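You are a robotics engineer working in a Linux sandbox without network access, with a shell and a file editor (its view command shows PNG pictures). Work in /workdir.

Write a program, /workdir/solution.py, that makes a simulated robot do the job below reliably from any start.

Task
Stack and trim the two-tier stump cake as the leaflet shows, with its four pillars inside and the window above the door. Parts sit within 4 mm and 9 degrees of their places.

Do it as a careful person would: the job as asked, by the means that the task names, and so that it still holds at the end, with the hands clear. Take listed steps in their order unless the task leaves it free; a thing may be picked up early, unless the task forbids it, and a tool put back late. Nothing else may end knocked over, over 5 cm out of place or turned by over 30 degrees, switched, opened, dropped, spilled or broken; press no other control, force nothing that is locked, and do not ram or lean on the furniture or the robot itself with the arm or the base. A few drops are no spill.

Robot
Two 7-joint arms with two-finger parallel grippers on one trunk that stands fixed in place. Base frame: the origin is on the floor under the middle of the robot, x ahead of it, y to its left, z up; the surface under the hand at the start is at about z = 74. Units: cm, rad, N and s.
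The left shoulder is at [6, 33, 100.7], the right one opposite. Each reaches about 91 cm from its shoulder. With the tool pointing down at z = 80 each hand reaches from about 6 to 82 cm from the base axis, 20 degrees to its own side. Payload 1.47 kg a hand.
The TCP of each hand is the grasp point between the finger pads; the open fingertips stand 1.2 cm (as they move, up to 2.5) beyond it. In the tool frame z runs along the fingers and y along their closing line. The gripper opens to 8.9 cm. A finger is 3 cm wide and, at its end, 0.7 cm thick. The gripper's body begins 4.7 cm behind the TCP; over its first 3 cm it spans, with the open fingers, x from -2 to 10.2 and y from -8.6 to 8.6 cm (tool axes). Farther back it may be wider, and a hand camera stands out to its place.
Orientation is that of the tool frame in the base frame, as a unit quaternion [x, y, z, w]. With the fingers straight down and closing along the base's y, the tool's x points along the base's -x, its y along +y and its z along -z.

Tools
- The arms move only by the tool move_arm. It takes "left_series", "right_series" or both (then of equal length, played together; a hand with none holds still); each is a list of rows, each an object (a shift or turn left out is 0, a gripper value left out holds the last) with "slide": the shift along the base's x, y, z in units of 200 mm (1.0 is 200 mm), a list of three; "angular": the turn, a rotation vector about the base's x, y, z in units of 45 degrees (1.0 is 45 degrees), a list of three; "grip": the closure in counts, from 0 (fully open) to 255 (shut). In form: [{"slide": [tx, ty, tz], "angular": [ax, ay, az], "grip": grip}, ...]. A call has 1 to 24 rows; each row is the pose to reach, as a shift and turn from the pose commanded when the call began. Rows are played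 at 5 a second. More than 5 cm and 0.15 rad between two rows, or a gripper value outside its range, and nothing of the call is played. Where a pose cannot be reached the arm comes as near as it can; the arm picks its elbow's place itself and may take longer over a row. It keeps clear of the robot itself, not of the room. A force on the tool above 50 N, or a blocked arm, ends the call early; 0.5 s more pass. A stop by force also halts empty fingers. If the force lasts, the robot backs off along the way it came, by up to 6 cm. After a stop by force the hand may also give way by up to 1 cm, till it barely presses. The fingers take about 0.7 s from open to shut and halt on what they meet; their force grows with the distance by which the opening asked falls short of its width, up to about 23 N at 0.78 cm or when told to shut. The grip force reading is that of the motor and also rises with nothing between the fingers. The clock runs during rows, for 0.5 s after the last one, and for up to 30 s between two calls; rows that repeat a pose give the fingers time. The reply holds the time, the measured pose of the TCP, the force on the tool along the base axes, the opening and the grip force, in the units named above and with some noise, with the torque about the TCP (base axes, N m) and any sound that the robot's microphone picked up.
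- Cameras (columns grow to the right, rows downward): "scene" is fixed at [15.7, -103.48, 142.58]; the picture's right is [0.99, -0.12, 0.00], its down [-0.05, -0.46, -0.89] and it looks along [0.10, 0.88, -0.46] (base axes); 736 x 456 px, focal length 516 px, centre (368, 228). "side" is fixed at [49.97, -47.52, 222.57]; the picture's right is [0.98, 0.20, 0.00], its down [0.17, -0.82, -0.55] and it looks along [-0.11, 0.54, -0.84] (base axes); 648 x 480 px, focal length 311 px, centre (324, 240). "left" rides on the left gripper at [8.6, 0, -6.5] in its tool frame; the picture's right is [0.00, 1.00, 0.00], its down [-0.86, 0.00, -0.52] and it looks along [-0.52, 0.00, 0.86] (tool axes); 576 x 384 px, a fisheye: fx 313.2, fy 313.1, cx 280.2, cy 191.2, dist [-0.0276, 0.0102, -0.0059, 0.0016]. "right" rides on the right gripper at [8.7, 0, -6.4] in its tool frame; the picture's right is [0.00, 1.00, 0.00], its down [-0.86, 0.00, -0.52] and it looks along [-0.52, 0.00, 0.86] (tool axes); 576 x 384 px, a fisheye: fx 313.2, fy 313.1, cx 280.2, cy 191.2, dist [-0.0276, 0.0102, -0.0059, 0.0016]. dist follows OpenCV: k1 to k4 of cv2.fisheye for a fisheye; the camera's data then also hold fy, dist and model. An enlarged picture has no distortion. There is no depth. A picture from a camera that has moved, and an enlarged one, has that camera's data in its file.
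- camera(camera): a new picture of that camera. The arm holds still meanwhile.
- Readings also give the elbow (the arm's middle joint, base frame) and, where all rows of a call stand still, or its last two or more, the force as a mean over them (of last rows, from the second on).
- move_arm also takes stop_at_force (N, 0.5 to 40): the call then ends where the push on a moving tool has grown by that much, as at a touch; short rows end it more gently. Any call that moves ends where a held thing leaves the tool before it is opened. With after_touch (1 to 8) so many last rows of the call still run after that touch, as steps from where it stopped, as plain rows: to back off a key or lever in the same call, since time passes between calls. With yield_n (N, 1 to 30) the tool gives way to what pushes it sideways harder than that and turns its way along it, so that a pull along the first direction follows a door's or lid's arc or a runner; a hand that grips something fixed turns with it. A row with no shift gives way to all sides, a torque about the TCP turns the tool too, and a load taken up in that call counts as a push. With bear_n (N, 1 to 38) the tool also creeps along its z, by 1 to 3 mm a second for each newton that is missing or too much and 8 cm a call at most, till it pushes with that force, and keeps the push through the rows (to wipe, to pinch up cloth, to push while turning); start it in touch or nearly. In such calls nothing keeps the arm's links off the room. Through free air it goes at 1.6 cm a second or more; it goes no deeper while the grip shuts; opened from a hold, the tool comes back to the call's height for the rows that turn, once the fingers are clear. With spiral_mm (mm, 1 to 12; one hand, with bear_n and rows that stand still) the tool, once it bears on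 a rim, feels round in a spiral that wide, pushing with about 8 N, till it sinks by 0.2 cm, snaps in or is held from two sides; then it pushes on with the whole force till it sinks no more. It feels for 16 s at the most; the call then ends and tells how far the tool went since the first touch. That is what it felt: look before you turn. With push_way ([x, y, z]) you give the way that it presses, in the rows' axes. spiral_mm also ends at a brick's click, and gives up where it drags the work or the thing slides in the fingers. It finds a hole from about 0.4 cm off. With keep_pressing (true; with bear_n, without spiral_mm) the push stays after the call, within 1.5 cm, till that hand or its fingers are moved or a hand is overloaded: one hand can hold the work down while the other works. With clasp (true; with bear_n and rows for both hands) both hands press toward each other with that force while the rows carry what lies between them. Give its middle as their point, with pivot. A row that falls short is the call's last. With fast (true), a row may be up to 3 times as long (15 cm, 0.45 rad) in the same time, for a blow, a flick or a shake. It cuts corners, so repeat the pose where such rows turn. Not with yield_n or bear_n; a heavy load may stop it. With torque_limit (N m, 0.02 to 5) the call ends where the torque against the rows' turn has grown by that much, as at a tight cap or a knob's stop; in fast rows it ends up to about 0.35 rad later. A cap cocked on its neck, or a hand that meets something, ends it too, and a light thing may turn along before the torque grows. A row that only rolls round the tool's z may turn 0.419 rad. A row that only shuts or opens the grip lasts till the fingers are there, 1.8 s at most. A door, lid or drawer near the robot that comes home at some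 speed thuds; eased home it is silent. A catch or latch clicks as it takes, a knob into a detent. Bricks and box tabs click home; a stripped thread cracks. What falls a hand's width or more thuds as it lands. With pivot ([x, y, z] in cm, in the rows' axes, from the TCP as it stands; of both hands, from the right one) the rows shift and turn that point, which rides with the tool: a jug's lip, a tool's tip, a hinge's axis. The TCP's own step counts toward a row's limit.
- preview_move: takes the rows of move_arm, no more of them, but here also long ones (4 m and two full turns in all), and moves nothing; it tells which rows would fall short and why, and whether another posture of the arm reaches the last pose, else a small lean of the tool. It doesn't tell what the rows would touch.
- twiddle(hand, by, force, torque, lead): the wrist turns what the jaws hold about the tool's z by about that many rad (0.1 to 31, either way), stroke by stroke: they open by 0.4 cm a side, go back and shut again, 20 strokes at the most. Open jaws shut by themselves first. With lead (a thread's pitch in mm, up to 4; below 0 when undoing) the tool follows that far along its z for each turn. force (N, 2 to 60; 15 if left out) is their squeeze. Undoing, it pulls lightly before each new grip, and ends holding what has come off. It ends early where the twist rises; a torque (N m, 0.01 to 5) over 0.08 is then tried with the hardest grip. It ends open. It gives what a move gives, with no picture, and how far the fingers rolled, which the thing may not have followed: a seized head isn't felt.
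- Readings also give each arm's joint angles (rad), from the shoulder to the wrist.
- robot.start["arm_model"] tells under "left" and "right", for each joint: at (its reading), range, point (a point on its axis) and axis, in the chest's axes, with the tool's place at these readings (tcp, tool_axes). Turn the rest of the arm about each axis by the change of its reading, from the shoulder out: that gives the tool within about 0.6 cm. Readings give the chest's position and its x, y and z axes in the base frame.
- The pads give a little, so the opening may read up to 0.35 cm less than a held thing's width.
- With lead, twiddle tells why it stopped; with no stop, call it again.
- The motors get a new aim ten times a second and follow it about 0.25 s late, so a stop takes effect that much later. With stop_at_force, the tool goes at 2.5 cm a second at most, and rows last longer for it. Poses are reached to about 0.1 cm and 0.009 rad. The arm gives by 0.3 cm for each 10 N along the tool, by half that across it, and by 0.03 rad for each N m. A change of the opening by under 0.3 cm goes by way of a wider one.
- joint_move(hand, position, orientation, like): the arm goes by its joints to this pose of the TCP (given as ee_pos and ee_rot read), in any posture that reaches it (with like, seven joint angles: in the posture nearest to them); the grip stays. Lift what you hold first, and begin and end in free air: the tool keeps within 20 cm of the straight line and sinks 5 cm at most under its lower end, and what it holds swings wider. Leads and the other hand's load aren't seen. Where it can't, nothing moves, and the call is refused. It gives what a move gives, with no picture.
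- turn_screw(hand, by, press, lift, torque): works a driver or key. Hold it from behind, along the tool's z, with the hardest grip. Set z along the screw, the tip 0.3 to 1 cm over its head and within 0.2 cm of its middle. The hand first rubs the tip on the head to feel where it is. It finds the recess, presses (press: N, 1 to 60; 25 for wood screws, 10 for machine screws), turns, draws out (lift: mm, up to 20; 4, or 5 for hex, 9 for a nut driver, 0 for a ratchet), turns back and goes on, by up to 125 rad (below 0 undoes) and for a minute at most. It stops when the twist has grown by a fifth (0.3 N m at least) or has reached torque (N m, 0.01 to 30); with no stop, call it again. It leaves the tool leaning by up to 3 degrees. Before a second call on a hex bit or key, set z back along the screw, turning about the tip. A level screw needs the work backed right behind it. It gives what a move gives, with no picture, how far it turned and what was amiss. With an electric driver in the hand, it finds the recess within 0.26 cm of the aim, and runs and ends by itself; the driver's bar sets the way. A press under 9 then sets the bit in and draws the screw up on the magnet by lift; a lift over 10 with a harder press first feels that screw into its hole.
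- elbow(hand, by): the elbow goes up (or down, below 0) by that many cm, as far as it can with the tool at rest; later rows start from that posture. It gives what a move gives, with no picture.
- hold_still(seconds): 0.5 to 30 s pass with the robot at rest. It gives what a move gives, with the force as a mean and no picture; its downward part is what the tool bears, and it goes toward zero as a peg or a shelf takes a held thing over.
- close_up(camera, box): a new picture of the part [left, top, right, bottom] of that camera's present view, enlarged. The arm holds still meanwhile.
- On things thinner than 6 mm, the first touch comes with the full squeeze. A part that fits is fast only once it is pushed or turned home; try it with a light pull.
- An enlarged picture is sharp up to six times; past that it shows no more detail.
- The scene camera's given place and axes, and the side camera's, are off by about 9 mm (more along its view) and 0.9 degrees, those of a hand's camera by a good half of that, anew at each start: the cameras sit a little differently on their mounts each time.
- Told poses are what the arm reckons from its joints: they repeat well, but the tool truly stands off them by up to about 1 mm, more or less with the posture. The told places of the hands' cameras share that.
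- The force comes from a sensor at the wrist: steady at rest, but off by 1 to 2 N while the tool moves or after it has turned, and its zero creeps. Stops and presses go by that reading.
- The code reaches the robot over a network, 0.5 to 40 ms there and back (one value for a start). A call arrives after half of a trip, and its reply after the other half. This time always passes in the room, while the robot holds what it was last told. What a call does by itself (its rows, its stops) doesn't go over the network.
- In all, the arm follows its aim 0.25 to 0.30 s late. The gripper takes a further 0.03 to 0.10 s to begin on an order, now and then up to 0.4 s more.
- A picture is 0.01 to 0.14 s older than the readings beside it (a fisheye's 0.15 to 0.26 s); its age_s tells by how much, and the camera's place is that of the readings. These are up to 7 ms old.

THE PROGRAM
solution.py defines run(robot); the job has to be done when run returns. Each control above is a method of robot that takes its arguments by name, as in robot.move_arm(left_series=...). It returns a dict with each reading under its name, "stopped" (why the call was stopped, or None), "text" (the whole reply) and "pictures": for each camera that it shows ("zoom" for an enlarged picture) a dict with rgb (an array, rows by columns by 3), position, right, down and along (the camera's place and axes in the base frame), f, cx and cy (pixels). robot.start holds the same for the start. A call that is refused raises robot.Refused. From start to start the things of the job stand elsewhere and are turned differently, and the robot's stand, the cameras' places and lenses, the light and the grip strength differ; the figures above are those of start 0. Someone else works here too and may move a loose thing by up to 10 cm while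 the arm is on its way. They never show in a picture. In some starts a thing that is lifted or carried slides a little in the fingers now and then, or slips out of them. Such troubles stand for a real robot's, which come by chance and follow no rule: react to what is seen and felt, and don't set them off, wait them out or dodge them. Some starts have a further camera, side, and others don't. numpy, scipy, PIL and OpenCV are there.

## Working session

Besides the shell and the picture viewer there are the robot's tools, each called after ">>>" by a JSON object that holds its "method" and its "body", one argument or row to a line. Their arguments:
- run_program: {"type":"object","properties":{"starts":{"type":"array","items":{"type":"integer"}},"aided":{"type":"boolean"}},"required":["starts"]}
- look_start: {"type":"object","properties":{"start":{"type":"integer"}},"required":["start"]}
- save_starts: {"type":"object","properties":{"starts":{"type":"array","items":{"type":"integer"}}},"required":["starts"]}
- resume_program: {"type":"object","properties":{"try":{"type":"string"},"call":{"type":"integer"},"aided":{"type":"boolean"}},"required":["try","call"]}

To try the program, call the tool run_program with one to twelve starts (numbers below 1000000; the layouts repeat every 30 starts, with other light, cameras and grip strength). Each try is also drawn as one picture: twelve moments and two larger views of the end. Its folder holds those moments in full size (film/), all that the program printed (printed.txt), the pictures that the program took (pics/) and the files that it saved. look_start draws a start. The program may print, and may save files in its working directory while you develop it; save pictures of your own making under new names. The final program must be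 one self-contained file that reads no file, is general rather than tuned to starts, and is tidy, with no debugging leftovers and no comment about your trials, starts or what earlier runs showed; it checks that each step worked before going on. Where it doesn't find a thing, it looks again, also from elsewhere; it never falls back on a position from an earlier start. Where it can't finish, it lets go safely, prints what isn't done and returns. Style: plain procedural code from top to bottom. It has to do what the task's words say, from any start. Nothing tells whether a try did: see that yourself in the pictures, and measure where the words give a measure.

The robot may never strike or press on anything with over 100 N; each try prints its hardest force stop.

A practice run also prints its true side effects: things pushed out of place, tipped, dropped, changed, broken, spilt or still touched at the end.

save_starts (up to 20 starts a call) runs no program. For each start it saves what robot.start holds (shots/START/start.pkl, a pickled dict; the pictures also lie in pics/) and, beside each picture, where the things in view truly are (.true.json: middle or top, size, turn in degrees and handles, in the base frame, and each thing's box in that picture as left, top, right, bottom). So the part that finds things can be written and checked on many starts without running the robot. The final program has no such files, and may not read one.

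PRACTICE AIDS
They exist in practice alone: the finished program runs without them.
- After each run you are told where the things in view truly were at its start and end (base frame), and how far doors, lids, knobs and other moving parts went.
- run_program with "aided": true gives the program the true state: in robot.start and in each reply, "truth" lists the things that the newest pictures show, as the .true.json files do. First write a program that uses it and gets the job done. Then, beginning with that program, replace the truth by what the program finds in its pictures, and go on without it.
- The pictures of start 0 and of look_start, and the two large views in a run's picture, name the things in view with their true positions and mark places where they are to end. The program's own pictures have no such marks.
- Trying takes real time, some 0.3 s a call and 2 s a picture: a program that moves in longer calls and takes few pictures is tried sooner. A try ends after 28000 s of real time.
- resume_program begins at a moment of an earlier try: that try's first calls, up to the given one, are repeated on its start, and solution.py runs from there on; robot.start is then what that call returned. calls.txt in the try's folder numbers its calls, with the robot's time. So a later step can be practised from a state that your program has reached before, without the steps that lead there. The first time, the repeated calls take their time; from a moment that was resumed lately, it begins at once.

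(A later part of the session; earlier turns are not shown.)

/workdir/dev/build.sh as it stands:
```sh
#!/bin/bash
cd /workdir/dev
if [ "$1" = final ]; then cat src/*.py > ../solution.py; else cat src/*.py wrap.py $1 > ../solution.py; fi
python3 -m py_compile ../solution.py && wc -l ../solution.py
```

>>> {"method": "resume_program", "body": {
  "try": "029_start98",
  "call": 610,
  "aided": true
}}

```text
start 98: the program ran to its end; ended at 1325 s after 203 calls; force stops 0; side effects: none; picture: runs/030_start98/film.png
truly, at the start (base frame, cm): large stump tier middle [58.9, 6.7, 79.1], turned -91.0 degrees; cake pillar middle [67.3, 42.2, 79.1], turned -86.0 degrees; cake pillar middle [67.6, 37.0, 79.1], turned -86.0 degrees; cake pillar middle [67.9, 31.8, 79.1], turned -86.0 degrees; cake pillar middle [68.2, 26.6, 79.1], turned -86.0 degrees; small stump tier middle [63.2, -20.4, 80.6], turned -98.0 degrees; beeswax candle middle [62.0, 37.0, 78.2], turned -86.0 degrees; beeswax candle middle [62.2, 33.0, 78.2], turned -86.0 degrees; beeswax candle middle [62.5, 29.0, 78.2], turned -86.0 degrees; marzipan toadstool middle [48.6, 26.7, 75.8], turned -120.0 degrees; marzipan toadstool middle [40.7, 27.2, 75.3], turned -129.0 degrees; marzipan shelf fungus middle [39.1, -25.9, 74.7], turned -29.0 degrees; marzipan shelf fungus middle [43.2, -12.0, 75.5], turned 173.0 degrees; marzipan shelf fungus middle [50.2, -34.4, 75.5], turned -140.0 degrees; marzipan fairy door middle [45.3, 41.3, 76.6], turned 80.0 degrees; marble marzipan board middle [48.0, -22.3, 74.4], turned -91.0 degrees
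truly, at the end (base frame, cm): large stump tier middle [58.9, 6.7, 79.1], turned -91.0 degrees; cake pillar middle [63.1, 8.8, 79.8], turned -110.0 degrees; cake pillar middle [63.0, 4.6, 79.8], turned -25.0 degrees; cake pillar middle [58.9, 8.9, 79.8], turned -146.0 degrees; cake pillar middle [58.8, 4.7, 79.8], turned -145.0 degrees; small stump tier middle [60.9, 6.7, 87.0], turned -91.0 degrees; beeswax candle middle [62.0, 37.0, 78.2], turned -86.0 degrees; beeswax candle middle [62.2, 33.0, 78.2], turned -86.0 degrees; beeswax candle middle [62.5, 29.0, 78.2], turned -86.0 degrees; marzipan toadstool middle [48.6, 26.7, 75.8], turned -120.0 degrees; marzipan toadstool middle [40.7, 27.2, 75.3], turned -129.0 degrees; marzipan shelf fungus middle [52.1, 0.1, 81.0], turned -46.0 degrees; marzipan shelf fungus middle [52.4, 13.6, 80.4], turned -136.0 degrees; marzipan shelf fungus middle [55.1, -2.0, 78.2], turned -24.0 degrees; marzipan fairy door middle [49.6, 6.9, 77.8], turned -91.0 degrees
The cake is stacked and trimmed.
calls 203 sim 1325 real 733 robot 194 flags 8 ['plan_for -> left fam246 c7.0 final False w2.6 pick [44.75, -', 'grasp -> False open 6.00 gf 0.0 at [39.43, -3.54, 74.64] h-1', 'inspect -> FALSE', 'inspect -> FALSE']
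```

```bash
cd /workdir/runs; cut -c1-190 030_start98/log.txt | grep -v "find_\|upturned\|toadstool" | head -70
```

```text
   0   989 take_stock 
  21  1016  recognise -> fungus [44.14, -4.53, 75.86] h-110.2 t89.4 0.36 n2
  21  1016 fit_part === fungus
  27  1032    recognise -> fungus [44.17, -4.53, 75.81] h-110.0 t89.9 0.94 n2
  27  1032  plan_for -> left fam246 c7.0 final False w2.6 pick [44.75, -3.4, 78.81] h-109.8 t177.7 put [38.39, -2.32, 78.11] h-66.2 t139.8
  36  1046   fit grasp+ [-0.04, -0.02, 0.01, -0.1, -0.5, 0.2] sup 0.95
  40  1054  grasp -> True open 1.41 gf 17.4 at [44.14, -4.56, 75.81] h-110.9 t89.4 ERR [-0.08, -0.1, 0.06] yaw -111/-110 tilt 89/90
  42  1056  set_down [40.56, -2.69, 75.71] h-120.5 t49.9
  45  1061    fit measure_held [-0.04, 0.01, -0.05, -0.0, -0.0, -0.1] sup 0.70
  45  1061    fit measure_held+ [-0.08, 0.05, -0.13, -0.2, -0.1, -1.3] sup 0.92
  45  1061   measure_held -> True ERR [-0.17, -0.08, 0.05] yaw -120/-118 tilt 50/50
  47  1066   stop touch 2.5 [38.45, -2.33, 78.12] F [0.0, -0.2, 0.3]
  59  1084    recognise -> fungus [39.39, -3.52, 74.63] h-126.3 t0.5 0.97 n2
  59  1084  plan_for -> right fam1 c2.4 final True w6.0 pick [38.03, -2.5, 76.52] h143.7 t179.5 put [51.23, 14.54, 82.31] h133.3 t180.0
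  63  1091   fit grasp+ [0.03, -0.02, 0.01, 0.0, -0.1, -0.1] sup 1.00
  70  1102  grasp -> False open 6.00 gf 0.0 at [39.43, -3.54, 74.64] h-126.4 t0.5 ERR [-0.07, -0.07, 0.09] yaw -126/-126 tilt 1/0
  80  1117   inspect -> FALSE
  87  1127   inspect -> FALSE
 102  1147    inspect -> FALSE
 102  1147   inspect -> FALSE
 117  1164   inspect -> FALSE
 117  1164   take_stock 
 139  1190    recognise -> fungus [48.66, -6.46, 74.67] h-122.1 t4.0 0.44 n4
 151  1217    recognise -> fungus [48.61, -6.48, 74.62] h-121.5 t1.1 0.94 n2
 151  1217  plan_for -> left fam94 c13.4 final False w5.7 pick [47.53, -5.84, 77.15] h178.4 t161.0 put [42.75, 44.02, 77.09] h30.0 t160.0
 154  1237   fit grasp+ [0.03, 0.01, 0.01, -0.0, -0.3, -0.0] sup 0.99
 158  1245  grasp -> True open 4.24 gf 13.2 at [48.64, -6.47, 74.63] h-121.5 t0.8 ERR [-0.06, -0.11, 0.08] yaw -121/-122 tilt 1/0
 160  1248  set_down [41.45, 44.0, 74.58] h90.0 t0.0
 165  1260    fit measure_held [-0.04, -0.03, -0.05, 0.1, -0.3, 0.1] sup 0.99
 165  1260   measure_held -> True ERR [0.04, -0.15, 0.0] yaw 90/89 tilt 0/1
 167  1265   stop touch 2.5 [42.84, 44.06, 77.25] F [0.0, -0.1, -0.2]
 175  1276    recognise -> fungus [41.41, 43.98, 74.64] h89.0 t0.7 0.98 n2
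 175  1276  plan_for -> left fam0 c2.0 final True w6.0 pick [43.3, 43.96, 76.62] h-1.0 t175.4 put [51.12, 14.66, 82.41] h133.3 t176.0
 180  1285   fit grasp+ [-0.01, -0.01, -0.0, 0.0, -0.1, 0.1] sup 1.00
 184  1293  grasp -> True open 4.48 gf 12.8 at [41.4, 43.97, 74.64] h89.2 t0.6 ERR [-0.07, -0.13, 0.09] yaw 89/89 tilt 1/0
 189  1302    fit measure_base+ [-0.03, 0.01, -0.01, 0.0, 0.0, 0.0] sup 1.00
 189  1302   measure_base -> True ERR [-0.16, -0.07, 0.07] yaw -91/-91 tilt 0/0
 192  1307    fit measure_held [-0.04, -0.01, -0.05, 0.0, 0.2, -0.0] sup 0.99
 192  1307   measure_held -> True ERR [-0.03, -0.11, 0.09] yaw -137/-137 tilt 0/0
 195  1312   feel_in -> in at [-0.1, -2.21, 0.02, 0.1, 0.2, -0.0]
 197  1317    stop touch 3 [51.11, 14.73, 82.35] F [-0.1, 0.3, -0.4]
 197  1317   push_home -> True end [0.03, 0.04, -0.03, -0.0, 0.1, -0.0]
 200  1320   fit sits+ [-0.08, 0.04, -0.12, -1.9, -1.4, 0.3] sup 1.00
 200  1320  sits -> home [0.02, -0.05, -0.07, 2.3, -0.2, 0.3] ERR [-0.14, -0.15, 0.07] yaw -136/-136 tilt 2/3
```

```bash
cd /workdir; dev/build.sh x_mix2.py; ls runs/030_start98 | grep -v "^f0\|^state"; cat runs/030_start98/printed.txt | cut -c1-200; cat dev/fin.py
```

```text
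1964 ../solution.py
calls.pkl
calls.txt
film
film.png
fits.pkl
log.txt
pics
pics.pkl
printed.txt
solution.py
The cake is stacked and trimmed.
calls 203 sim 1325 real 733 robot 194 flags 8 ['plan_for -> left fam246 c7.0 final False w2.6 pick [44.75, -', 'grasp -> False open 6.00 gf 0.0 at [39.43, -3.54, 74.64] h-1', 'inspect -> FALSE', 'insp
# fin.py GLOB : last true pose seen of each seated part, against its nominal place on the true cake
from dl import *
MID={'door':('door',(0,0,-.1)),'fungus':('fungus',(0,-.125,.15)),'toadstool':('toadstool',(0,0,.92)),'pillar':('pillar',(0,0,4.575)),'tier':('small',(0,0,2.65)),'candle':('candle',(0,0,3.75))}
seats=[("pillar",shift(x,y,-9.0)) for x,y in PILLAR_HOLES]+[("tier",TIER_SEAT),("door",DOOR_SLOT@shift(z=-.1))]+[("fungus",s) for s in FUNGUS_SLOTS]+[("toadstool",shift(x,y)) for x,y in TOADSTOOL_HOLES]+[("candle",TIER_SEAT@shift(x,y,TIER_HEIGHT-2)) for x,y in CANDLE_HOLES]
R={}
for run in sorted(sum((glob.glob('/workdir/runs/%s*'%g) for g in sys.argv[1:]),[])):
    calls,_=pickle.load(open(run+'/calls.pkl','rb')); last={}; cake=None
    for c,kw,r in calls:
        if isinstance(r,tuple) or c not in('camera','close_up'): continue
        T=r['truth']; T=T['things'] if isinstance(T,dict) else T
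        for t in T:
            if 'large' in t['name']: cake=shift(*t['centre'])@shift(z=5.1)@turn(z=t['yaw'])
        for k,(kind,s) in enumerate(seats if cake is not None else ()):
            P=cake@s; m=apply(P,MID[kind][1])
            for t in T:
                if MID[kind][0] in t['name'] and 'board' not in t['name'] and norm(m-t['centre'])<1.5:
                    last[k]=np.r_[(t['centre']-m)@P[:3,:3],(t['yaw']-heading_of(P)+180)%360-180 if kind in('tier','door','fungus') else 0,min(t['tilt'],180-t['tilt'])]
    for k,v in last.items():
        R.setdefault(k,[]).append(v)
        if norm(v[:3])>.27 or abs(v[3])>3 or v[4]>4: print(os.path.basename(run),k,seats[k][0],v)
    if len(last)<14: print(os.path.basename(run),'only',len(last))
for k,v in sorted(R.items()): v=np.array(v); print(k,seats[k][0],len(v),v.mean(0).round(2),v.std(0).round(2),'max',norm(v[:,:3],axis=1).max().round(2))
```

>>> {"method": "run_program", "body": {
  "starts": [120,121,122,123,124,125,126,127,128,129,130,131],
  "aided": true
}}

```text
start 120: the program ran to its end; ended at 1341 s after 768 calls; force stops 0; side effects: none; picture: runs/031_start120/film.png
truly, at the start (base frame, cm): large stump tier middle [54.8, 4.3, 79.1], turned -176.0 degrees; cake pillar middle [68.6, 39.9, 79.1], turned -83.0 degrees; cake pillar middle [69.3, 34.7, 79.1], turned -83.0 degrees; cake pillar middle [69.9, 29.6, 79.1], turned -83.0 degrees; cake pillar middle [70.6, 24.4, 79.1], turned -83.0 degrees; small stump tier middle [66.3, -20.3, 80.6], turned -86.0 degrees; beeswax candle middle [63.7, 34.4, 78.2], turned -83.0 degrees; beeswax candle middle [64.2, 30.4, 78.2], turned -83.0 degrees; beeswax candle middle [64.7, 26.5, 78.2], turned -83.0 degrees; marzipan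 toadstool middle [67.6, 50.0, 75.0], turned 49.0 degrees; marzipan toadstool middle [49.6, 40.0, 75.0], turned 96.0 degrees; marzipan shelf fungus middle [62.4, -35.1, 74.7], turned 160.0 degrees; marzipan shelf fungus middle [52.6, -17.9, 75.5], turned -52.0 degrees; marzipan shelf fungus middle [42.4, -40.1, 74.7], turned -146.0 degrees; marzipan fairy door middle [51.0, 23.2, 77.0], turned 69.0 degrees; marble marzipan board middle [48.6, -26.3, 74.4], turned -82.0 degrees
truly, at the end (base frame, cm): large stump tier middle [54.8, 4.3, 79.1], turned -176.0 degrees; cake pillar middle [57.2, 0.4, 79.8], turned -140.0 degrees; cake pillar middle [53.0, 0.0, 79.8], turned -99.0 degrees; cake pillar middle [57.0, 4.5, 79.8], turned -114.0 degrees; cake pillar middle [52.6, 4.3, 79.8], turned 156.0 degrees; small stump tier middle [55.0, 2.3, 87.0], turned -176.0 degrees; beeswax candle middle [63.7, 34.4, 78.2], turned -83.0 degrees; beeswax candle middle [64.2, 30.4, 78.2], turned -83.0 degrees; beeswax candle middle [64.7, 26.5, 78.2], turned -83.0 degrees; marzipan toadstool middle [49.3, 9.7, 85.1], turned 95.0 degrees; marzipan toadstool middle [59.6, 10.3, 85.1], turned -164.0 degrees; marzipan shelf fungus middle [45.8, 7.2, 78.2], turned -108.0 degrees; marzipan shelf fungus middle [47.6, 10.6, 81.0], turned -131.0 degrees; marzipan shelf fungus middle [61.0, 11.5, 80.4], turned 139.0 degrees; marzipan fairy door middle [54.2, 13.6, 77.8], turned -176.0 degrees
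The cake is stacked and trimmed.
calls 768 sim 1341 real 1731 robot 1306 flags 23 ['free_move -> FAILED left to [54.5, 6.6, 98.57] h90.0 t175.0 ', 'measure_base -> False ERR [0.03, 0.24, 0.04] yaw -176/-176 t', 'insert -> FALSE', 'plan_for -> left fam30 c6.3 final False w2.6 pick [53.59, 14']

start 121: the program ran to its end; ended at 1212 s after 709 calls; force stops 0; side effects: none; picture: runs/031_start121/film.png
truly, at the start (base frame, cm): large stump tier middle [46.5, -5.0, 79.1], turned -92.0 degrees; cake pillar middle [59.3, 31.3, 79.1], turned -88.0 degrees; cake pillar middle [59.5, 26.1, 79.1], turned -88.0 degrees; cake pillar middle [59.6, 20.9, 79.1], turned -88.0 degrees; cake pillar middle [59.7, 15.7, 79.1], turned -88.0 degrees; small stump tier middle [50.9, -36.1, 80.6], turned -88.0 degrees; beeswax candle middle [53.9, 26.3, 78.2], turned -88.0 degrees; beeswax candle middle [54.0, 22.3, 78.2], turned -88.0 degrees; beeswax candle middle [54.1, 18.3, 78.2], turned -88.0 degrees; marzipan toadstool middle [30.6, 14.4, 75.0], turned -157.0 degrees; marzipan toadstool middle [45.9, 37.7, 75.0], turned 122.0 degrees; marzipan shelf fungus middle [35.5, -32.6, 75.5], turned 176.0 degrees; marzipan shelf fungus middle [27.9, -41.0, 74.7], turned -78.0 degrees; marzipan shelf fungus middle [38.4, -51.8, 74.7], turned -147.0 degrees; marzipan fairy door middle [40.7, 29.1, 76.6], turned -159.0 degrees; marble door board middle [38.2, 20.0, 74.4], turned -90.0 degrees
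truly, at the end (base frame, cm): large stump tier middle [46.5, -5.0, 79.1], turned -92.0 degrees; cake pillar middle [50.7, -3.0, 79.8], turned -117.0 degrees; cake pillar middle [50.6, -7.2, 79.8], turned -92.0 degrees; cake pillar middle [46.4, -3.0, 79.8], turned -107.0 degrees; cake pillar middle [46.3, -7.2, 79.8], turned -80.0 degrees; small stump tier middle [48.5, -5.1, 87.0], turned -91.0 degrees; beeswax candle middle [53.9, 26.3, 78.2], turned -88.0 degrees; beeswax candle middle [54.0, 22.3, 78.2], turned -88.0 degrees; beeswax candle middle [54.1, 18.3, 78.2], turned -88.0 degrees; marzipan toadstool middle [40.7, -9.9, 85.1], turned -168.0 degrees; marzipan toadstool middle [41.1, 0.3, 85.1], turned 102.0 degrees; marzipan shelf fungus middle [42.6, -13.7, 78.2], turned -24.0 degrees; marzipan shelf fungus middle [39.9, 2.0, 80.4], turned -137.0 degrees; marzipan shelf fungus middle [39.6, -11.6, 81.0], turned -47.0 degrees; marzipan fairy door middle [37.2, -4.8, 77.8], turned -93.0 degrees; marble marzipan board middle [39.1, -32.4, 74.4], turned -91.0 degrees
The cake is stacked and trimmed.
calls 709 sim 1212 real 1543 robot 1214 flags 20 ['SOUND heard: thud', 'glide -> FALSE', 'free_move -> FAILED left to [44.23, -4.8, 98.51] h180.0 t175', 'measure_base -> False ERR [-0.21, -0.09, -0.01] yaw -92/-92 ']

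start 122: the program ran to its end; ended at 1338 s after 740 calls; force stops 0; side effects: none; picture: runs/031_start122/film.png
truly, at the start (base frame, cm): large stump tier middle [59.9, 4.0, 79.1], turned -91.0 degrees; cake pillar middle [64.4, 40.1, 79.1], turned -93.0 degrees; cake pillar middle [64.2, 34.9, 79.1], turned -93.0 degrees; cake pillar middle [63.9, 29.7, 79.1], turned -93.0 degrees; cake pillar middle [63.7, 24.5, 79.1], turned -93.0 degrees; small stump tier middle [65.3, -22.0, 80.6], turned -69.0 degrees; beeswax candle middle [58.6, 35.6, 78.2], turned -93.0 degrees; beeswax candle middle [58.4, 31.6, 78.2], turned -93.0 degrees; beeswax candle middle [58.2, 27.6, 78.2], turned -93.0 degrees; marzipan toadstool middle [47.6, 29.8, 75.8], turned 166.0 degrees; marzipan toadstool middle [71.5, 33.8, 75.0], turned 11.0 degrees; marzipan shelf fungus middle [46.7, -36.9, 75.2], turned 96.0 degrees; marzipan shelf fungus middle [47.5, -29.6, 75.7], turned -110.0 degrees; marzipan shelf fungus middle [59.1, -36.5, 75.3], turned 47.0 degrees; marzipan fairy door middle [40.2, 13.2, 76.6], turned 60.0 degrees; marble door board middle [46.8, 33.8, 74.4], turned -70.0 degrees
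truly, at the end (base frame, cm): large stump tier middle [59.9, 4.0, 79.1], turned -91.0 degrees; cake pillar middle [64.0, 6.0, 79.8], turned -30.0 degrees; cake pillar middle [64.0, 1.9, 79.8], turned -15.0 degrees; cake pillar middle [59.8, 6.1, 79.8], turned 180.0 degrees; cake pillar middle [59.8, 1.9, 79.8], turned -105.0 degrees; small stump tier middle [61.9, 4.0, 87.0], turned -91.0 degrees; beeswax candle middle [58.6, 35.6, 78.2], turned -93.0 degrees; beeswax candle middle [58.4, 31.6, 78.2], turned -93.0 degrees; beeswax candle middle [58.2, 27.6, 78.2], turned -93.0 degrees; marzipan toadstool middle [54.4, 9.2, 85.1], turned 105.0 degrees; marzipan toadstool middle [54.1, -0.9, 85.1], turned 92.0 degrees; marzipan shelf fungus middle [53.3, 10.8, 80.4], turned -136.0 degrees; marzipan shelf fungus middle [53.1, -2.7, 81.0], turned -46.0 degrees; marzipan shelf fungus middle [56.2, -4.8, 78.2], turned -23.0 degrees; marzipan fairy door middle [50.6, 4.1, 77.8], turned -91.0 degrees; marble door board middle [46.8, 33.8, 74.4], turned -70.0 degrees
The cake is stacked and trimmed.
calls 740 sim 1338 real 1588 robot 1211 flags 18 ['plan_for -> right fam24 c2.7 final False w5.0 pick [40.64, 1', 'SOUND heard: thud', 'glide -> FALSE', 'free_move -> FAILED right to [57.8, 4.22, 98.52] h180.0 t175']

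start 123: the program ran to its end; ended at 4500 s after 2873 calls; force stops 0; side effects: none; picture: runs/031_start123/film.png
truly, at the start (base frame, cm): large stump tier middle [52.7, -10.0, 79.1], turned -90.0 degrees; cake pillar middle [61.8, 27.5, 79.1], turned -84.0 degrees; cake pillar middle [62.4, 22.3, 79.1], turned -84.0 degrees; cake pillar middle [63.0, 17.2, 79.1], turned -84.0 degrees; cake pillar middle [63.6, 12.0, 79.1], turned -84.0 degrees; small stump tier middle [61.5, -38.9, 80.6], turned -97.0 degrees; beeswax candle middle [56.8, 22.1, 78.2], turned -84.0 degrees; beeswax candle middle [57.2, 18.1, 78.2], turned -84.0 degrees; beeswax candle middle [57.7, 14.1, 78.2], turned -84.0 degrees; marzipan toadstool middle [63.1, 6.1, 75.0], turned 100.0 degrees; marzipan toadstool middle [43.8, 24.6, 75.5], turned 91.0 degrees; marzipan shelf fungus middle [33.6, -28.1, 74.7], turned -105.0 degrees; marzipan shelf fungus middle [44.4, -28.3, 75.5], turned 168.0 degrees; marzipan shelf fungus middle [46.9, -58.8, 74.7], turned -165.0 degrees; marzipan fairy door middle [38.5, 21.7, 77.4], turned 26.0 degrees; marble door board middle [44.7, 18.6, 74.4], turned -64.0 degrees
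truly, at the end (base frame, cm): large stump tier middle [52.7, -10.0, 79.1], turned -90.0 degrees; cake pillar middle [56.8, -12.2, 79.8], turned 126.0 degrees; cake pillar middle [52.6, -12.1, 79.8], turned 177.0 degrees; small stump tier middle [54.7, -10.0, 87.0], turned -90.0 degrees; beeswax candle middle [56.8, 22.1, 78.2], turned -84.0 degrees; beeswax candle middle [57.2, 18.1, 78.2], turned -84.0 degrees; beeswax candle middle [57.7, 14.1, 78.2], turned -84.0 degrees; marzipan toadstool middle [46.9, -15.0, 85.2], turned 119.0 degrees; marzipan toadstool middle [47.2, -4.9, 85.1], turned 124.0 degrees; marzipan shelf fungus middle [48.0, -12.5, 87.1], turned -59.0 degrees; marzipan shelf fungus middle [49.1, -18.8, 78.2], turned -23.0 degrees; marzipan shelf fungus middle [45.9, -16.8, 81.0], turned -45.0 degrees; marzipan fairy door middle [43.4, -10.1, 77.8], turned -90.0 degrees; marble marzipan board middle [42.2, -38.5, 74.4], turned -90.0 degrees
SKIPPED fungus
The cake is stacked and trimmed.
calls 2873 sim 4500 real 5079 robot 4070 flags 141 ['SOUND heard: thud', 'glide -> FALSE', 'free_move -> FAILED left to [50.58, -9.85, 98.41] h180.0 t17', 'measure_base -> False ERR [-0.09, 0.07, -0.01] yaw -90/-90 t']

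start 124: the program ran to its end; ended at 1417 s after 850 calls; force stops 0; side effects: none; picture: runs/031_start124/film.png
truly, at the start (base frame, cm): large stump tier middle [52.0, -0.1, 79.1], turned -89.0 degrees; cake pillar middle [63.2, 40.9, 79.1], turned -88.0 degrees; cake pillar middle [63.4, 35.7, 79.1], turned -88.0 degrees; cake pillar middle [63.6, 30.5, 79.1], turned -88.0 degrees; cake pillar middle [63.8, 25.3, 79.1], turned -88.0 degrees; small stump tier middle [61.6, -31.9, 80.6], turned -111.0 degrees; beeswax candle middle [57.8, 35.9, 78.2], turned -88.0 degrees; beeswax candle middle [57.9, 31.9, 78.2], turned -88.0 degrees; beeswax candle middle [58.1, 27.9, 78.2], turned -88.0 degrees; marzipan toadstool middle [35.6, 28.8, 75.0], turned 47.0 degrees; marzipan toadstool middle [49.1, 18.5, 75.0], turned 178.0 degrees; marzipan shelf fungus middle [33.0, -9.4, 74.7], turned 39.0 degrees; marzipan shelf fungus middle [58.1, -17.8, 74.7], turned -90.0 degrees; marzipan shelf fungus middle [47.9, -45.7, 74.7], turned 179.0 degrees; marzipan fairy door middle [47.7, 37.6, 76.6], turned -144.0 degrees; marble door board middle [43.8, 27.4, 74.4], turned -115.0 degrees
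truly, at the end (base frame, cm): large stump tier middle [52.0, -0.1, 79.1], turned -89.0 degrees; cake pillar middle [56.1, 2.1, 79.8], turned -134.0 degrees; cake pillar middle [56.1, -2.1, 79.8], turned -96.0 degrees; cake pillar middle [51.9, 2.0, 79.8], turned -107.0 degrees; cake pillar middle [51.9, -2.1, 79.8], turned -131.0 degrees; small stump tier middle [54.0, -0.1, 87.0], turned -90.0 degrees; beeswax candle middle [57.8, 35.9, 78.2], turned -88.0 degrees; beeswax candle middle [57.9, 31.9, 78.2], turned -88.0 degrees; beeswax candle middle [58.1, 27.9, 78.2], turned -88.0 degrees; marzipan toadstool middle [46.5, 5.0, 85.1], turned 124.0 degrees; marzipan toadstool middle [46.3, -5.2, 85.1], turned 56.0 degrees; marzipan shelf fungus middle [45.4, -6.9, 81.0], turned -44.0 degrees; marzipan shelf fungus middle [45.2, 6.5, 80.4], turned -134.0 degrees; marzipan shelf fungus middle [48.6, -9.0, 78.2], turned -20.0 degrees; marzipan fairy door middle [42.7, -0.3, 77.8], turned -89.0 degrees; marble marzipan board middle [42.2, -28.5, 74.4], turned -90.0 degrees
The cake is stacked and trimmed.
calls 850 sim 1417 real 1763 robot 1351 flags 33 ['grasp -> False open 4.96 gf 0.0 at [47.7, 37.61, 76.64] h-14', 'inspect -> FALSE', 'SOUND heard: thud', 'glide -> FALSE']

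start 125: the program ran to its end; ended at 1202 s after 721 calls; force stops 0; side effects: none; picture: runs/031_start125/film.png
truly, at the start (base frame, cm): large stump tier middle [52.5, 11.1, 79.1], turned -92.0 degrees; cake pillar middle [63.9, 45.7, 79.1], turned -96.0 degrees; cake pillar middle [63.3, 40.5, 79.1], turned -96.0 degrees; cake pillar middle [62.8, 35.3, 79.1], turned -96.0 degrees; cake pillar middle [62.3, 30.1, 79.1], turned -96.0 degrees; small stump tier middle [60.8, -17.6, 80.6], turned -96.0 degrees; beeswax candle middle [57.8, 41.4, 78.2], turned -96.0 degrees; beeswax candle middle [57.4, 37.5, 78.2], turned -96.0 degrees; beeswax candle middle [57.0, 33.5, 78.2], turned -96.0 degrees; marzipan toadstool middle [47.7, 55.4, 75.0], turned -46.0 degrees; marzipan toadstool middle [44.4, 36.1, 75.8], turned -17.0 degrees; marzipan shelf fungus middle [35.5, -6.8, 75.1], turned 100.0 degrees; marzipan shelf fungus middle [34.5, -21.2, 75.2], turned 177.0 degrees; marzipan shelf fungus middle [61.6, -29.9, 74.7], turned -78.0 degrees; marzipan fairy door middle [37.9, 42.5, 75.9], turned 37.0 degrees; marble door board middle [43.1, 33.1, 74.4], turned -108.0 degrees
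truly, at the end (base frame, cm): large stump tier middle [52.5, 11.1, 79.1], turned -92.0 degrees; cake pillar middle [56.6, 13.1, 79.8], turned -86.0 degrees; cake pillar middle [56.5, 8.8, 79.8], turned -67.0 degrees; cake pillar middle [52.4, 13.2, 79.8], turned -155.0 degrees; cake pillar middle [52.4, 9.0, 79.8], turned -79.0 degrees; small stump tier middle [54.5, 11.0, 87.0], turned -91.0 degrees; beeswax candle middle [57.8, 41.4, 78.2], turned -96.0 degrees; beeswax candle middle [57.4, 37.5, 78.2], turned -96.0 degrees; beeswax candle middle [57.0, 33.5, 78.2], turned -96.0 degrees; marzipan toadstool middle [46.6, 6.2, 85.1], turned 104.0 degrees; marzipan toadstool middle [47.2, 16.5, 85.1], turned -1.0 degrees; marzipan shelf fungus middle [48.6, 2.4, 78.2], turned -24.0 degrees; marzipan shelf fungus middle [46.1, 18.1, 80.4], turned -137.0 degrees; marzipan shelf fungus middle [45.6, 4.5, 81.0], turned -47.0 degrees; marzipan fairy door middle [43.2, 11.5, 77.8], turned -92.0 degrees; marble door board middle [43.1, 33.1, 74.4], turned -108.0 degrees
The cake is stacked and trimmed.
calls 721 sim 1202 real 1569 robot 1242 flags 17 ['SOUND heard: thud', 'glide -> FALSE', 'free_move -> FAILED left to [50.31, 11.25, 98.5] h180.0 t175', 'measure_base -> False ERR [-0.14, -0.13, -0.02] yaw -92/-92 ']

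start 126: the program ran to its end; ended at 1235 s after 721 calls; force stops 0; side effects: none; picture: runs/031_start126/film.png
truly, at the start (base frame, cm): large stump tier middle [58.5, -3.9, 79.1], turned -90.0 degrees; cake pillar middle [65.5, 31.8, 79.1], turned -86.0 degrees; cake pillar middle [65.9, 26.7, 79.1], turned -86.0 degrees; cake pillar middle [66.3, 21.5, 79.1], turned -86.0 degrees; cake pillar middle [66.6, 16.3, 79.1], turned -86.0 degrees; small stump tier middle [59.6, -26.2, 80.6], turned -87.0 degrees; beeswax candle middle [60.3, 26.7, 78.2], turned -86.0 degrees; beeswax candle middle [60.6, 22.7, 78.2], turned -86.0 degrees; beeswax candle middle [60.9, 18.7, 78.2], turned -86.0 degrees; marzipan toadstool middle [46.9, 38.6, 75.0], turned -97.0 degrees; marzipan toadstool middle [38.9, 7.3, 75.0], turned 170.0 degrees; marzipan shelf fungus middle [39.0, -5.6, 74.7], turned -28.0 degrees; marzipan shelf fungus middle [39.8, -17.3, 74.7], turned -117.0 degrees; marzipan shelf fungus middle [51.0, -47.1, 75.5], turned -33.0 degrees; marzipan fairy door middle [45.4, 14.4, 76.6], turned 19.0 degrees; marble door board middle [48.2, 20.0, 74.4], turned -90.0 degrees
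truly, at the end (base frame, cm): large stump tier middle [58.5, -3.9, 79.1], turned -90.0 degrees; small stump tier middle [60.5, -3.9, 87.0], turned -90.0 degrees; beeswax candle middle [60.3, 26.7, 78.2], turned -86.0 degrees; beeswax candle middle [60.6, 22.7, 78.2], turned -86.0 degrees; beeswax candle middle [60.9, 18.7, 78.2], turned -86.0 degrees; marzipan toadstool middle [52.9, 1.3, 85.1], turned 68.0 degrees; marzipan toadstool middle [52.7, -9.0, 85.1], turned 133.0 degrees; marzipan shelf fungus middle [54.8, -12.7, 78.2], turned -23.0 degrees; marzipan shelf fungus middle [51.8, 2.9, 80.4], turned -135.0 degrees; marzipan shelf fungus middle [51.8, -10.7, 81.0], turned -45.0 degrees; marzipan fairy door middle [49.1, -3.9, 77.8], turned -90.0 degrees; marble marzipan board middle [46.6, -36.3, 74.4], turned -87.0 degrees
The cake is stacked and trimmed.
calls 721 sim 1235 real 1494 robot 1118 flags 15 ['plan_for -> left fam13 c3.3 final False w5.0 pick [45.56, 13', 'free_move -> FAILED left to [56.33, -3.92, 98.51] h180.0 t17', 'measure_base -> False ERR [-0.13, -0.14, 0.07] yaw -90/-90 t', 'insert -> FALSE']

start 127: the program ran to its end; ended at 1068 s after 652 calls; force stops 0; side effects: none; picture: runs/031_start127/film.png
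truly, at the start (base frame, cm): large stump tier middle [51.8, 3.6, 79.1], turned -90.0 degrees; cake pillar middle [60.9, 38.8, 79.1], turned -93.0 degrees; cake pillar middle [60.6, 33.6, 79.1], turned -93.0 degrees; cake pillar middle [60.4, 28.4, 79.1], turned -93.0 degrees; cake pillar middle [60.1, 23.2, 79.1], turned -93.0 degrees; small stump tier middle [58.0, -26.0, 80.6], turned -66.0 degrees; beeswax candle middle [55.1, 34.3, 78.2], turned -93.0 degrees; beeswax candle middle [54.9, 30.3, 78.2], turned -93.0 degrees; beeswax candle middle [54.6, 26.3, 78.2], turned -93.0 degrees; marzipan toadstool middle [34.4, 17.7, 75.0], turned 164.0 degrees; marzipan toadstool middle [41.4, 20.7, 75.0], turned 105.0 degrees; marzipan shelf fungus middle [33.9, -36.5, 74.7], turned 41.0 degrees; marzipan shelf fungus middle [39.5, -25.2, 75.5], turned 74.0 degrees; marzipan shelf fungus middle [33.7, -13.2, 74.7], turned 89.0 degrees; marzipan fairy door middle [56.5, 48.5, 76.6], turned -69.0 degrees; marble marzipan board middle [44.5, -25.4, 74.4], turned -96.0 degrees
truly, at the end (base frame, cm): large stump tier middle [51.8, 3.6, 79.1], turned -90.0 degrees; cake pillar middle [55.9, 5.7, 79.8], turned 44.0 degrees; cake pillar middle [55.9, 1.5, 79.8], turned -91.0 degrees; cake pillar middle [51.7, 5.7, 79.8], turned 179.0 degrees; cake pillar middle [51.7, 1.5, 79.8], turned -49.0 degrees; small stump tier middle [53.8, 3.6, 87.0], turned -90.0 degrees; beeswax candle middle [55.1, 34.3, 78.2], turned -93.0 degrees; beeswax candle middle [54.9, 30.3, 78.2], turned -93.0 degrees; beeswax candle middle [54.6, 26.3, 78.2], turned -93.0 degrees; marzipan toadstool middle [46.3, 8.8, 85.1], turned 117.0 degrees; marzipan toadstool middle [46.0, -1.4, 85.1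], turned 90.0 degrees; marzipan shelf fungus middle [45.1, 10.4, 80.4], turned -136.0 degrees; marzipan shelf fungus middle [45.0, -3.1, 81.0], turned -45.0 degrees; marzipan shelf fungus middle [48.1, -5.2, 78.2], turned -23.0 degrees; marzipan fairy door middle [42.4, 3.7, 77.8], turned -90.0 degrees; marble door board middle [43.2, 30.0, 74.4], turned -90.0 degrees
The cake is stacked and trimmed.
calls 652 sim 1068 real 1384 robot 1061 flags 13 ['free_move -> FAILED left to [36.47, 3.85, 79.42] h179.7 t170', 'insert -> FALSE', 'inspect -> FALSE', 'plan_for -> right fam13 c2.3 final False w5.7 pick [34.78, -']

start 128: the program ran to its end; ended at 1339 s after 786 calls; force stops 0; side effects: none; picture: runs/031_start128/film.png
truly, at the start (base frame, cm): large stump tier middle [58.9, 6.7, 79.1], turned -91.0 degrees; cake pillar middle [67.3, 42.2, 79.1], turned -86.0 degrees; cake pillar middle [67.6, 37.0, 79.1], turned -86.0 degrees; cake pillar middle [67.9, 31.8, 79.1], turned -86.0 degrees; cake pillar middle [68.2, 26.6, 79.1], turned -86.0 degrees; small stump tier middle [63.2, -20.4, 80.6], turned -98.0 degrees; beeswax candle middle [62.0, 37.0, 78.2], turned -86.0 degrees; beeswax candle middle [62.2, 33.0, 78.2], turned -86.0 degrees; beeswax candle middle [62.5, 29.0, 78.2], turned -86.0 degrees; marzipan toadstool middle [48.6, 26.7, 75.8], turned -120.0 degrees; marzipan toadstool middle [40.7, 27.2, 75.3], turned -129.0 degrees; marzipan shelf fungus middle [39.1, -25.9, 74.7], turned -29.0 degrees; marzipan shelf fungus middle [43.2, -12.0, 75.5], turned 173.0 degrees; marzipan shelf fungus middle [50.2, -34.4, 75.5], turned -140.0 degrees; marzipan fairy door middle [45.3, 41.3, 76.6], turned 80.0 degrees; marble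 door board middle [48.6, 28.9, 74.4], turned -109.0 degrees
truly, at the end (base frame, cm): large stump tier middle [58.9, 6.7, 79.1], turned -91.0 degrees; cake pillar middle [63.1, 8.7, 79.8], turned 54.0 degrees; cake pillar middle [62.9, 4.5, 79.8], turned -99.0 degrees; cake pillar middle [58.9, 8.8, 79.8], turned -163.0 degrees; cake pillar middle [58.8, 4.7, 79.8], turned -160.0 degrees; small stump tier middle [60.9, 6.7, 87.0], turned -92.0 degrees; beeswax candle middle [62.0, 37.0, 78.2], turned -86.0 degrees; beeswax candle middle [62.2, 33.0, 78.2], turned -86.0 degrees; beeswax candle middle [62.5, 29.0, 78.2], turned -86.0 degrees; marzipan toadstool middle [53.0, 1.8, 85.1], turned 76.0 degrees; marzipan toadstool middle [53.5, 12.0, 85.1], turned 13.0 degrees; marzipan shelf fungus middle [52.3, 13.5, 80.4], turned -136.0 degrees; marzipan shelf fungus middle [55.1, -2.0, 78.2], turned -24.0 degrees; marzipan shelf fungus middle [52.1, 0.1, 81.0], turned -46.0 degrees; marzipan fairy door middle [49.6, 6.9, 77.8], turned -91.0 degrees
The cake is stacked and trimmed.
calls 786 sim 1339 real 1578 robot 1221 flags 23 ['push_home -> False end [-0.09, -0.03, 2.91, -0.4, -0.2, -0.1', 'feel_in -> FAILED', 'glide -> FALSE', 'free_move -> FAILED left to [56.8, 7.02, 98.42] h180.0 t175.']

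start 129: the program ran to its end; ended at 1263 s after 747 calls; force stops 0; side effects: none; picture: runs/031_start129/film.png
truly, at the start (base frame, cm): large stump tier middle [59.0, 9.8, 79.1], turned -96.0 degrees; cake pillar middle [63.5, 50.7, 79.1], turned -86.0 degrees; cake pillar middle [63.9, 45.5, 79.1], turned -86.0 degrees; cake pillar middle [64.2, 40.4, 79.1], turned -86.0 degrees; cake pillar middle [64.6, 35.2, 79.1], turned -86.0 degrees; small stump tier middle [60.0, -20.3, 80.6], turned -72.0 degrees; beeswax candle middle [58.3, 45.5, 78.2], turned -86.0 degrees; beeswax candle middle [58.5, 41.6, 78.2], turned -86.0 degrees; beeswax candle middle [58.8, 37.6, 78.2], turned -86.0 degrees; marzipan toadstool middle [70.3, 27.4, 75.0], turned 94.0 degrees; marzipan toadstool middle [75.0, 43.0, 75.0], turned -108.0 degrees; marzipan shelf fungus middle [46.1, -38.3, 74.7], turned -41.0 degrees; marzipan shelf fungus middle [38.8, 4.9, 74.7], turned -88.0 degrees; marzipan shelf fungus middle [57.3, -37.0, 74.7], turned 178.0 degrees; marzipan fairy door middle [39.7, 15.9, 76.6], turned -176.0 degrees; marble door board middle [48.2, 35.0, 74.4], turned -90.0 degrees
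truly, at the end (base frame, cm): large stump tier middle [59.0, 9.8, 79.1], turned -96.0 degrees; cake pillar middle [63.3, 11.5, 79.8], turned 173.0 degrees; cake pillar middle [62.9, 7.3, 79.8], turned -94.0 degrees; cake pillar middle [59.1, 11.9, 79.8], turned 158.0 degrees; cake pillar middle [58.7, 7.7, 79.8], turned -146.0 degrees; small stump tier middle [61.0, 9.6, 87.0], turned -96.0 degrees; beeswax candle middle [58.3, 45.5, 78.2], turned -86.0 degrees; beeswax candle middle [58.5, 41.6, 78.2], turned -86.0 degrees; beeswax candle middle [58.8, 37.6, 78.2], turned -86.0 degrees; marzipan toadstool middle [52.9, 5.5, 85.1], turned 68.0 degrees; marzipan toadstool middle [54.0, 15.5, 85.1], turned 119.0 degrees; marzipan shelf fungus middle [54.5, 1.5, 78.2], turned -28.0 degrees; marzipan shelf fungus middle [53.0, 17.2, 80.4], turned -141.0 degrees; marzipan shelf fungus middle [51.7, 3.7, 81.0], turned -51.0 degrees; marzipan fairy door middle [49.7, 10.7, 77.8], turned -96.0 degrees; marble door board middle [48.2, 35.0, 74.4], turned -90.0 degrees
The cake is stacked and trimmed.
calls 747 sim 1263 real 1545 robot 1159 flags 21 ['glide -> FALSE', 'free_move -> FAILED right to [52.29, 10.52, 99.09] h180.0 t1', 'measure_base -> False ERR [-0.26, 0.09, 0.05] yaw -96/-96 ti', 'insert -> FALSE']

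start 130: the program ran to its end; ended at 337 s after 303 calls; force stops 0; side effects: none; picture: runs/031_start130/film.png
truly, at the start (base frame, cm): large stump tier middle [47.4, 4.5, 79.1], turned -89.0 degrees; cake pillar middle [53.2, 41.9, 79.1], turned -84.0 degrees; cake pillar middle [53.7, 36.7, 79.1], turned -84.0 degrees; cake pillar middle [54.3, 31.5, 79.1], turned -84.0 degrees; cake pillar middle [54.8, 26.3, 79.1], turned -84.0 degrees; small stump tier middle [53.9, -18.8, 80.6], turned -77.0 degrees; beeswax candle middle [48.1, 36.5, 78.2], turned -84.0 degrees; beeswax candle middle [48.5, 32.5, 78.2], turned -84.0 degrees; beeswax candle middle [48.9, 28.6, 78.2], turned -84.0 degrees; marzipan toadstool middle [33.9, 42.1, 75.0], turned -129.0 degrees; marzipan toadstool middle [62.6, 34.9, 75.0], turned -163.0 degrees; marzipan shelf fungus middle [29.0, 0.0, 74.7], turned 27.0 degrees; marzipan shelf fungus middle [29.4, -12.0, 75.1], turned -166.0 degrees; marzipan shelf fungus middle [36.3, -29.5, 75.5], turned 44.0 degrees; marzipan fairy door middle [32.4, 22.6, 76.6], turned 85.0 degrees; stump cake leaflet middle [73.4, 5.5, 87.3], turned -88.0 degrees
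truly, at the end (base frame, cm): large stump tier middle [47.4, 4.5, 79.1], turned -89.0 degrees; cake pillar middle [53.2, 41.9, 79.1], turned -84.0 degrees; cake pillar middle [53.7, 36.7, 79.1], turned -84.0 degrees; cake pillar middle [54.3, 31.5, 79.1], turned -84.0 degrees; cake pillar middle [54.8, 26.3, 79.1], turned -84.0 degrees; small stump tier middle [53.9, -18.8, 80.6], turned -77.0 degrees; beeswax candle middle [48.1, 36.5, 78.2], turned -84.0 degrees; beeswax candle middle [48.5, 32.5, 78.2], turned -84.0 degrees; beeswax candle middle [48.9, 28.6, 78.2], turned -84.0 degrees; marzipan toadstool middle [33.9, 42.1, 75.0], turned -129.0 degrees; marzipan toadstool middle [62.6, 34.9, 75.0], turned -163.0 degrees; marzipan shelf fungus middle [29.0, 0.0, 74.7], turned 27.0 degrees; marzipan shelf fungus middle [29.4, -12.0, 75.1], turned -166.0 degrees; marzipan shelf fungus middle [36.3, -29.5, 75.5], turned 44.0 degrees; marzipan fairy door middle [32.4, 22.6, 76.6], turned 85.0 degrees; pastry ring middle [53.9, -18.8, 76.0], turned -77.0 degrees
Nothing is done: the large tier could not be found and measured.
calls 303 sim 337 real 470 robot 432 flags 3 ['calibrate -> False [48.6, 2.4, 84.2] h-17.5 t0.0 [0.0, 0.0, ', 'calibrate -> False [49.6, 3.0, 84.2] h2.5 t0.0 [0.0, 0.0, 0.', 'calibrate -> False [48.8, 2.2, 84.2] h-7.5 t0.0 [0.0, 0.0, 0']

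start 131: the program ran to its end; ended at 1302 s after 775 calls; force stops 0; side effects: none; picture: runs/031_start131/film.png
truly, at the start (base frame, cm): large stump tier middle [58.4, 6.2, 79.1], turned -88.0 degrees; cake pillar middle [65.8, 41.5, 79.1], turned -90.0 degrees; cake pillar middle [65.8, 36.3, 79.1], turned -90.0 degrees; cake pillar middle [65.9, 31.1, 79.1], turned -90.0 degrees; cake pillar middle [65.9, 25.9, 79.1], turned -90.0 degrees; small stump tier middle [64.5, -18.2, 80.6], turned -72.0 degrees; beeswax candle middle [60.2, 36.7, 78.2], turned -90.0 degrees; beeswax candle middle [60.2, 32.7, 78.2], turned -90.0 degrees; beeswax candle middle [60.3, 28.7, 78.2], turned -90.0 degrees; marzipan toadstool middle [39.2, 26.9, 75.0], turned -145.0 degrees; marzipan toadstool middle [78.0, 31.1, 75.0], turned 96.0 degrees; marzipan shelf fungus middle [39.0, 15.8, 74.7], turned -40.0 degrees; marzipan shelf fungus middle [41.9, -41.6, 74.7], turned 71.0 degrees; marzipan shelf fungus middle [46.7, -26.8, 75.5], turned -20.0 degrees; marzipan fairy door middle [48.4, 40.8, 76.6], turned 84.0 degrees; marble marzipan board middle [47.9, -23.1, 74.4], turned -85.0 degrees
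truly, at the end (base frame, cm): large stump tier middle [58.4, 6.2, 79.1], turned -88.0 degrees; cake pillar middle [62.4, 8.4, 79.8], turned -129.0 degrees; cake pillar middle [62.6, 4.2, 79.8], turned -20.0 degrees; cake pillar middle [58.3, 8.3, 79.8], turned -124.0 degrees; small stump tier middle [60.4, 6.2, 87.0], turned -87.0 degrees; beeswax candle middle [60.2, 36.7, 78.2], turned -90.0 degrees; beeswax candle middle [60.2, 32.7, 78.2], turned -90.0 degrees; beeswax candle middle [60.3, 28.7, 78.2], turned -90.0 degrees; marzipan toadstool middle [52.7, 11.1, 85.1], turned 104.0 degrees; marzipan toadstool middle [52.9, 0.9, 85.1], turned -161.0 degrees; marzipan shelf fungus middle [51.5, 12.7, 80.4], turned -133.0 degrees; marzipan shelf fungus middle [51.9, -0.8, 81.0], turned -43.0 degrees; marzipan shelf fungus middle [55.1, -2.7, 78.2], turned -21.0 degrees; marzipan fairy door middle [49.1, 5.8, 77.8], turned -88.0 degrees
The cake is stacked and trimmed.
calls 775 sim 1302 real 1609 robot 1192 flags 24 ['grasp -> False open 4.96 gf 0.0 at [48.47, 40.78, 76.71] h83', 'inspect -> FALSE', 'glide -> FALSE', 'free_move -> FAILED left to [56.31, 6.16, 98.42] h180.0 t175']
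```

```bash
cd /workdir/runs; cut -c1-170 031_start130/log.txt | head -40; cd ../dev; python - <<'E'
import cv2,glob,numpy as np
d='/workdir/runs/031_start130/pics/'
fs=sorted(glob.glob(d+'*.png'))
print([f.split('/')[-1] for f in fs[:12]])
a=[cv2.imread(d+'000_right.png'),cv2.imread(d+'000_left.png')]
z=[cv2.resize(cv2.imread(f),(288,288)) for f in fs if 'zoom' in f][:4]
cv2.imwrite('/workdir/pics/m1.png',np.vstack([np.hstack(a),np.hstack(z)]))
E
```

```text
   0     0 find_tier -> cake [49.6, 2.2, 84.2] h2.5 t0.0 0.68
   0     0 find_leaflet -> [64.6, 5.2, 74.0] h0.0 t0.0
   5     6  fit hole_views [-0.04, 0.1, -0.41, -0.2, -0.3, -1.1] sup 1.00
  10    12  fit hole_views [-0.18, -0.04, -0.3, 0.0, -0.7, -0.8] sup 1.00
  14    15  fit hole_views [0.14, -0.03, -0.5, -0.7, -0.1, -1.3] sup 1.00
  18    19  fit hole_views [0.13, 0.14, -0.41, -0.8, 0.0, -1.2] sup 1.00
  22    22  fit hole_views [-0.15, 0.1, -0.17, 0.1, -0.2, -1.0] sup 1.00
  27    28  fit hole_views [-0.03, 0.1, -0.19, -2.6, -2.1, 1.8] sup 0.44
  31    32  fit hole_views [-0.03, 0.5, -0.67, -0.5, -0.4, -1.2] sup 0.86
  35    36  fit hole_views [0.54, 0.18, -0.28, 0.2, 0.2, 1.5] sup 0.85
  38    39  fit hole_views [0.58, 0.26, -0.3, 0.1, -0.1, -1.0] sup 0.87
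  41    42  fit hole_views [-0.13, 0.09, -0.48, 0.3, -0.6, -1.2] sup 1.00
  45    45  fit hole_views [-0.08, -0.22, -0.5, -0.4, -0.7, -1.0] sup 1.00
  49    49  fit hole_views [0.11, 0.16, -0.46, -0.5, -0.3, -1.1] sup 0.84
  52    52  fit hole_views [-0.1, -0.17, -0.28, -0.1, -0.3, -0.9] sup 1.00
  56    56  fit hole_views [-0.02, 0.25, -0.58, -0.3, -0.5, -1.1] sup 0.99
  64    67  fit hole_views [-0.24, 0.14, 0.27, -0.4, 0.1, -0.9] sup 1.00
  69    74  fit hole_views [-0.24, 0.35, 0.68, -0.5, -0.2, -0.9] sup 1.00
  73    77  fit hole_views [-0.2, 0.06, 0.43, -0.6, 0.1, -0.9] sup 1.00
  77    81  fit hole_views [0.55, -0.02, 0.53, -0.0, -0.1, -0.8] sup 1.00
  81    85  fit hole_views [-0.31, 0.38, 0.48, -0.4, -0.0, -0.9] sup 1.00
  85    88  fit hole_views [0.31, 0.07, 0.51, 0.2, -0.4, -0.8] sup 1.00
  89    92  fit hole_views [0.17, -0.21, 0.73, -0.1, -0.3, -0.9] sup 1.00
  92    94  fit hole_views [0.04, 0.24, 0.66, -0.5, -0.0, -0.8] sup 1.00
  95    98  fit hole_views [0.2, 0.07, 0.43, 0.1, -0.3, -0.8] sup 1.00
  99   104  fit hole_views [-0.13, 0.31, 0.59, -0.1, 0.2, 4.1] sup 0.94
 103   108  fit hole_views [-0.02, 0.1, 0.68, -0.5, -0.1, -0.8] sup 1.00
 107   111  fit hole_views [0.04, 0.36, 0.23, -0.3, 0.0, 1.6] sup 0.87
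 110   114  fit hole_views [-0.17, 0.26, 0.64, -0.6, 0.2, -0.9] sup 1.00
 114   117  fit hole_views [-0.07, 0.37, 0.64, -0.2, -0.1, -0.8] sup 1.00
 114   117  cost 319790
 114   117 calibrate -> False [48.6, 2.4, 84.2] h-17.5 t0.0 [0.0, 0.0, 0.0, 0.0, 0.0, 0.0] [0.0, 0.0, 0.0, 0.0, 0.0, 0.0, 0.0] [0.0, 0.0, 0.0, 0.0, 0.0, 0.0] [0.0, 0.0, 0
 121   130  fit hole_views [-0.33, -0.06, -0.18, -0.1, -0.2, 1.6] sup 1.00
 126   136  fit hole_views [-0.26, -0.06, -0.5, 0.2, -0.9, -1.1] sup 1.00
 130   140  fit hole_views [-0.32, 0.07, -0.47, -0.4, -0.4, -1.1] sup 1.00
 133   143  fit hole_views [0.26, -0.05, -0.22, -0.0, -0.1, -1.0] sup 1.00
 136   147  fit hole_views [-0.23, -0.04, -0.31, 0.0, -0.7, -0.8] sup 1.00
 140   150  fit hole_views [0.15, 0.06, -0.42, -0.1, -0.1, -1.1] sup 0.87
 143   154  fit hole_views [0.14, 0.27, -0.46, -0.8, 0.3, -1.2] sup 1.00
 147   157  fit hole_views [-0.04, -0.19, -0.33, -0.9, -0.5, -1.0] sup 1.00
['000_left.png', '000_right.png', '000_scene.png', '000_side.png', '006_zoom.png', '007_right.png', '012_zoom.png', '013_right.png', '016_zoom.png', '017_right.png', '021_zoom.png', '022_right.png']
```

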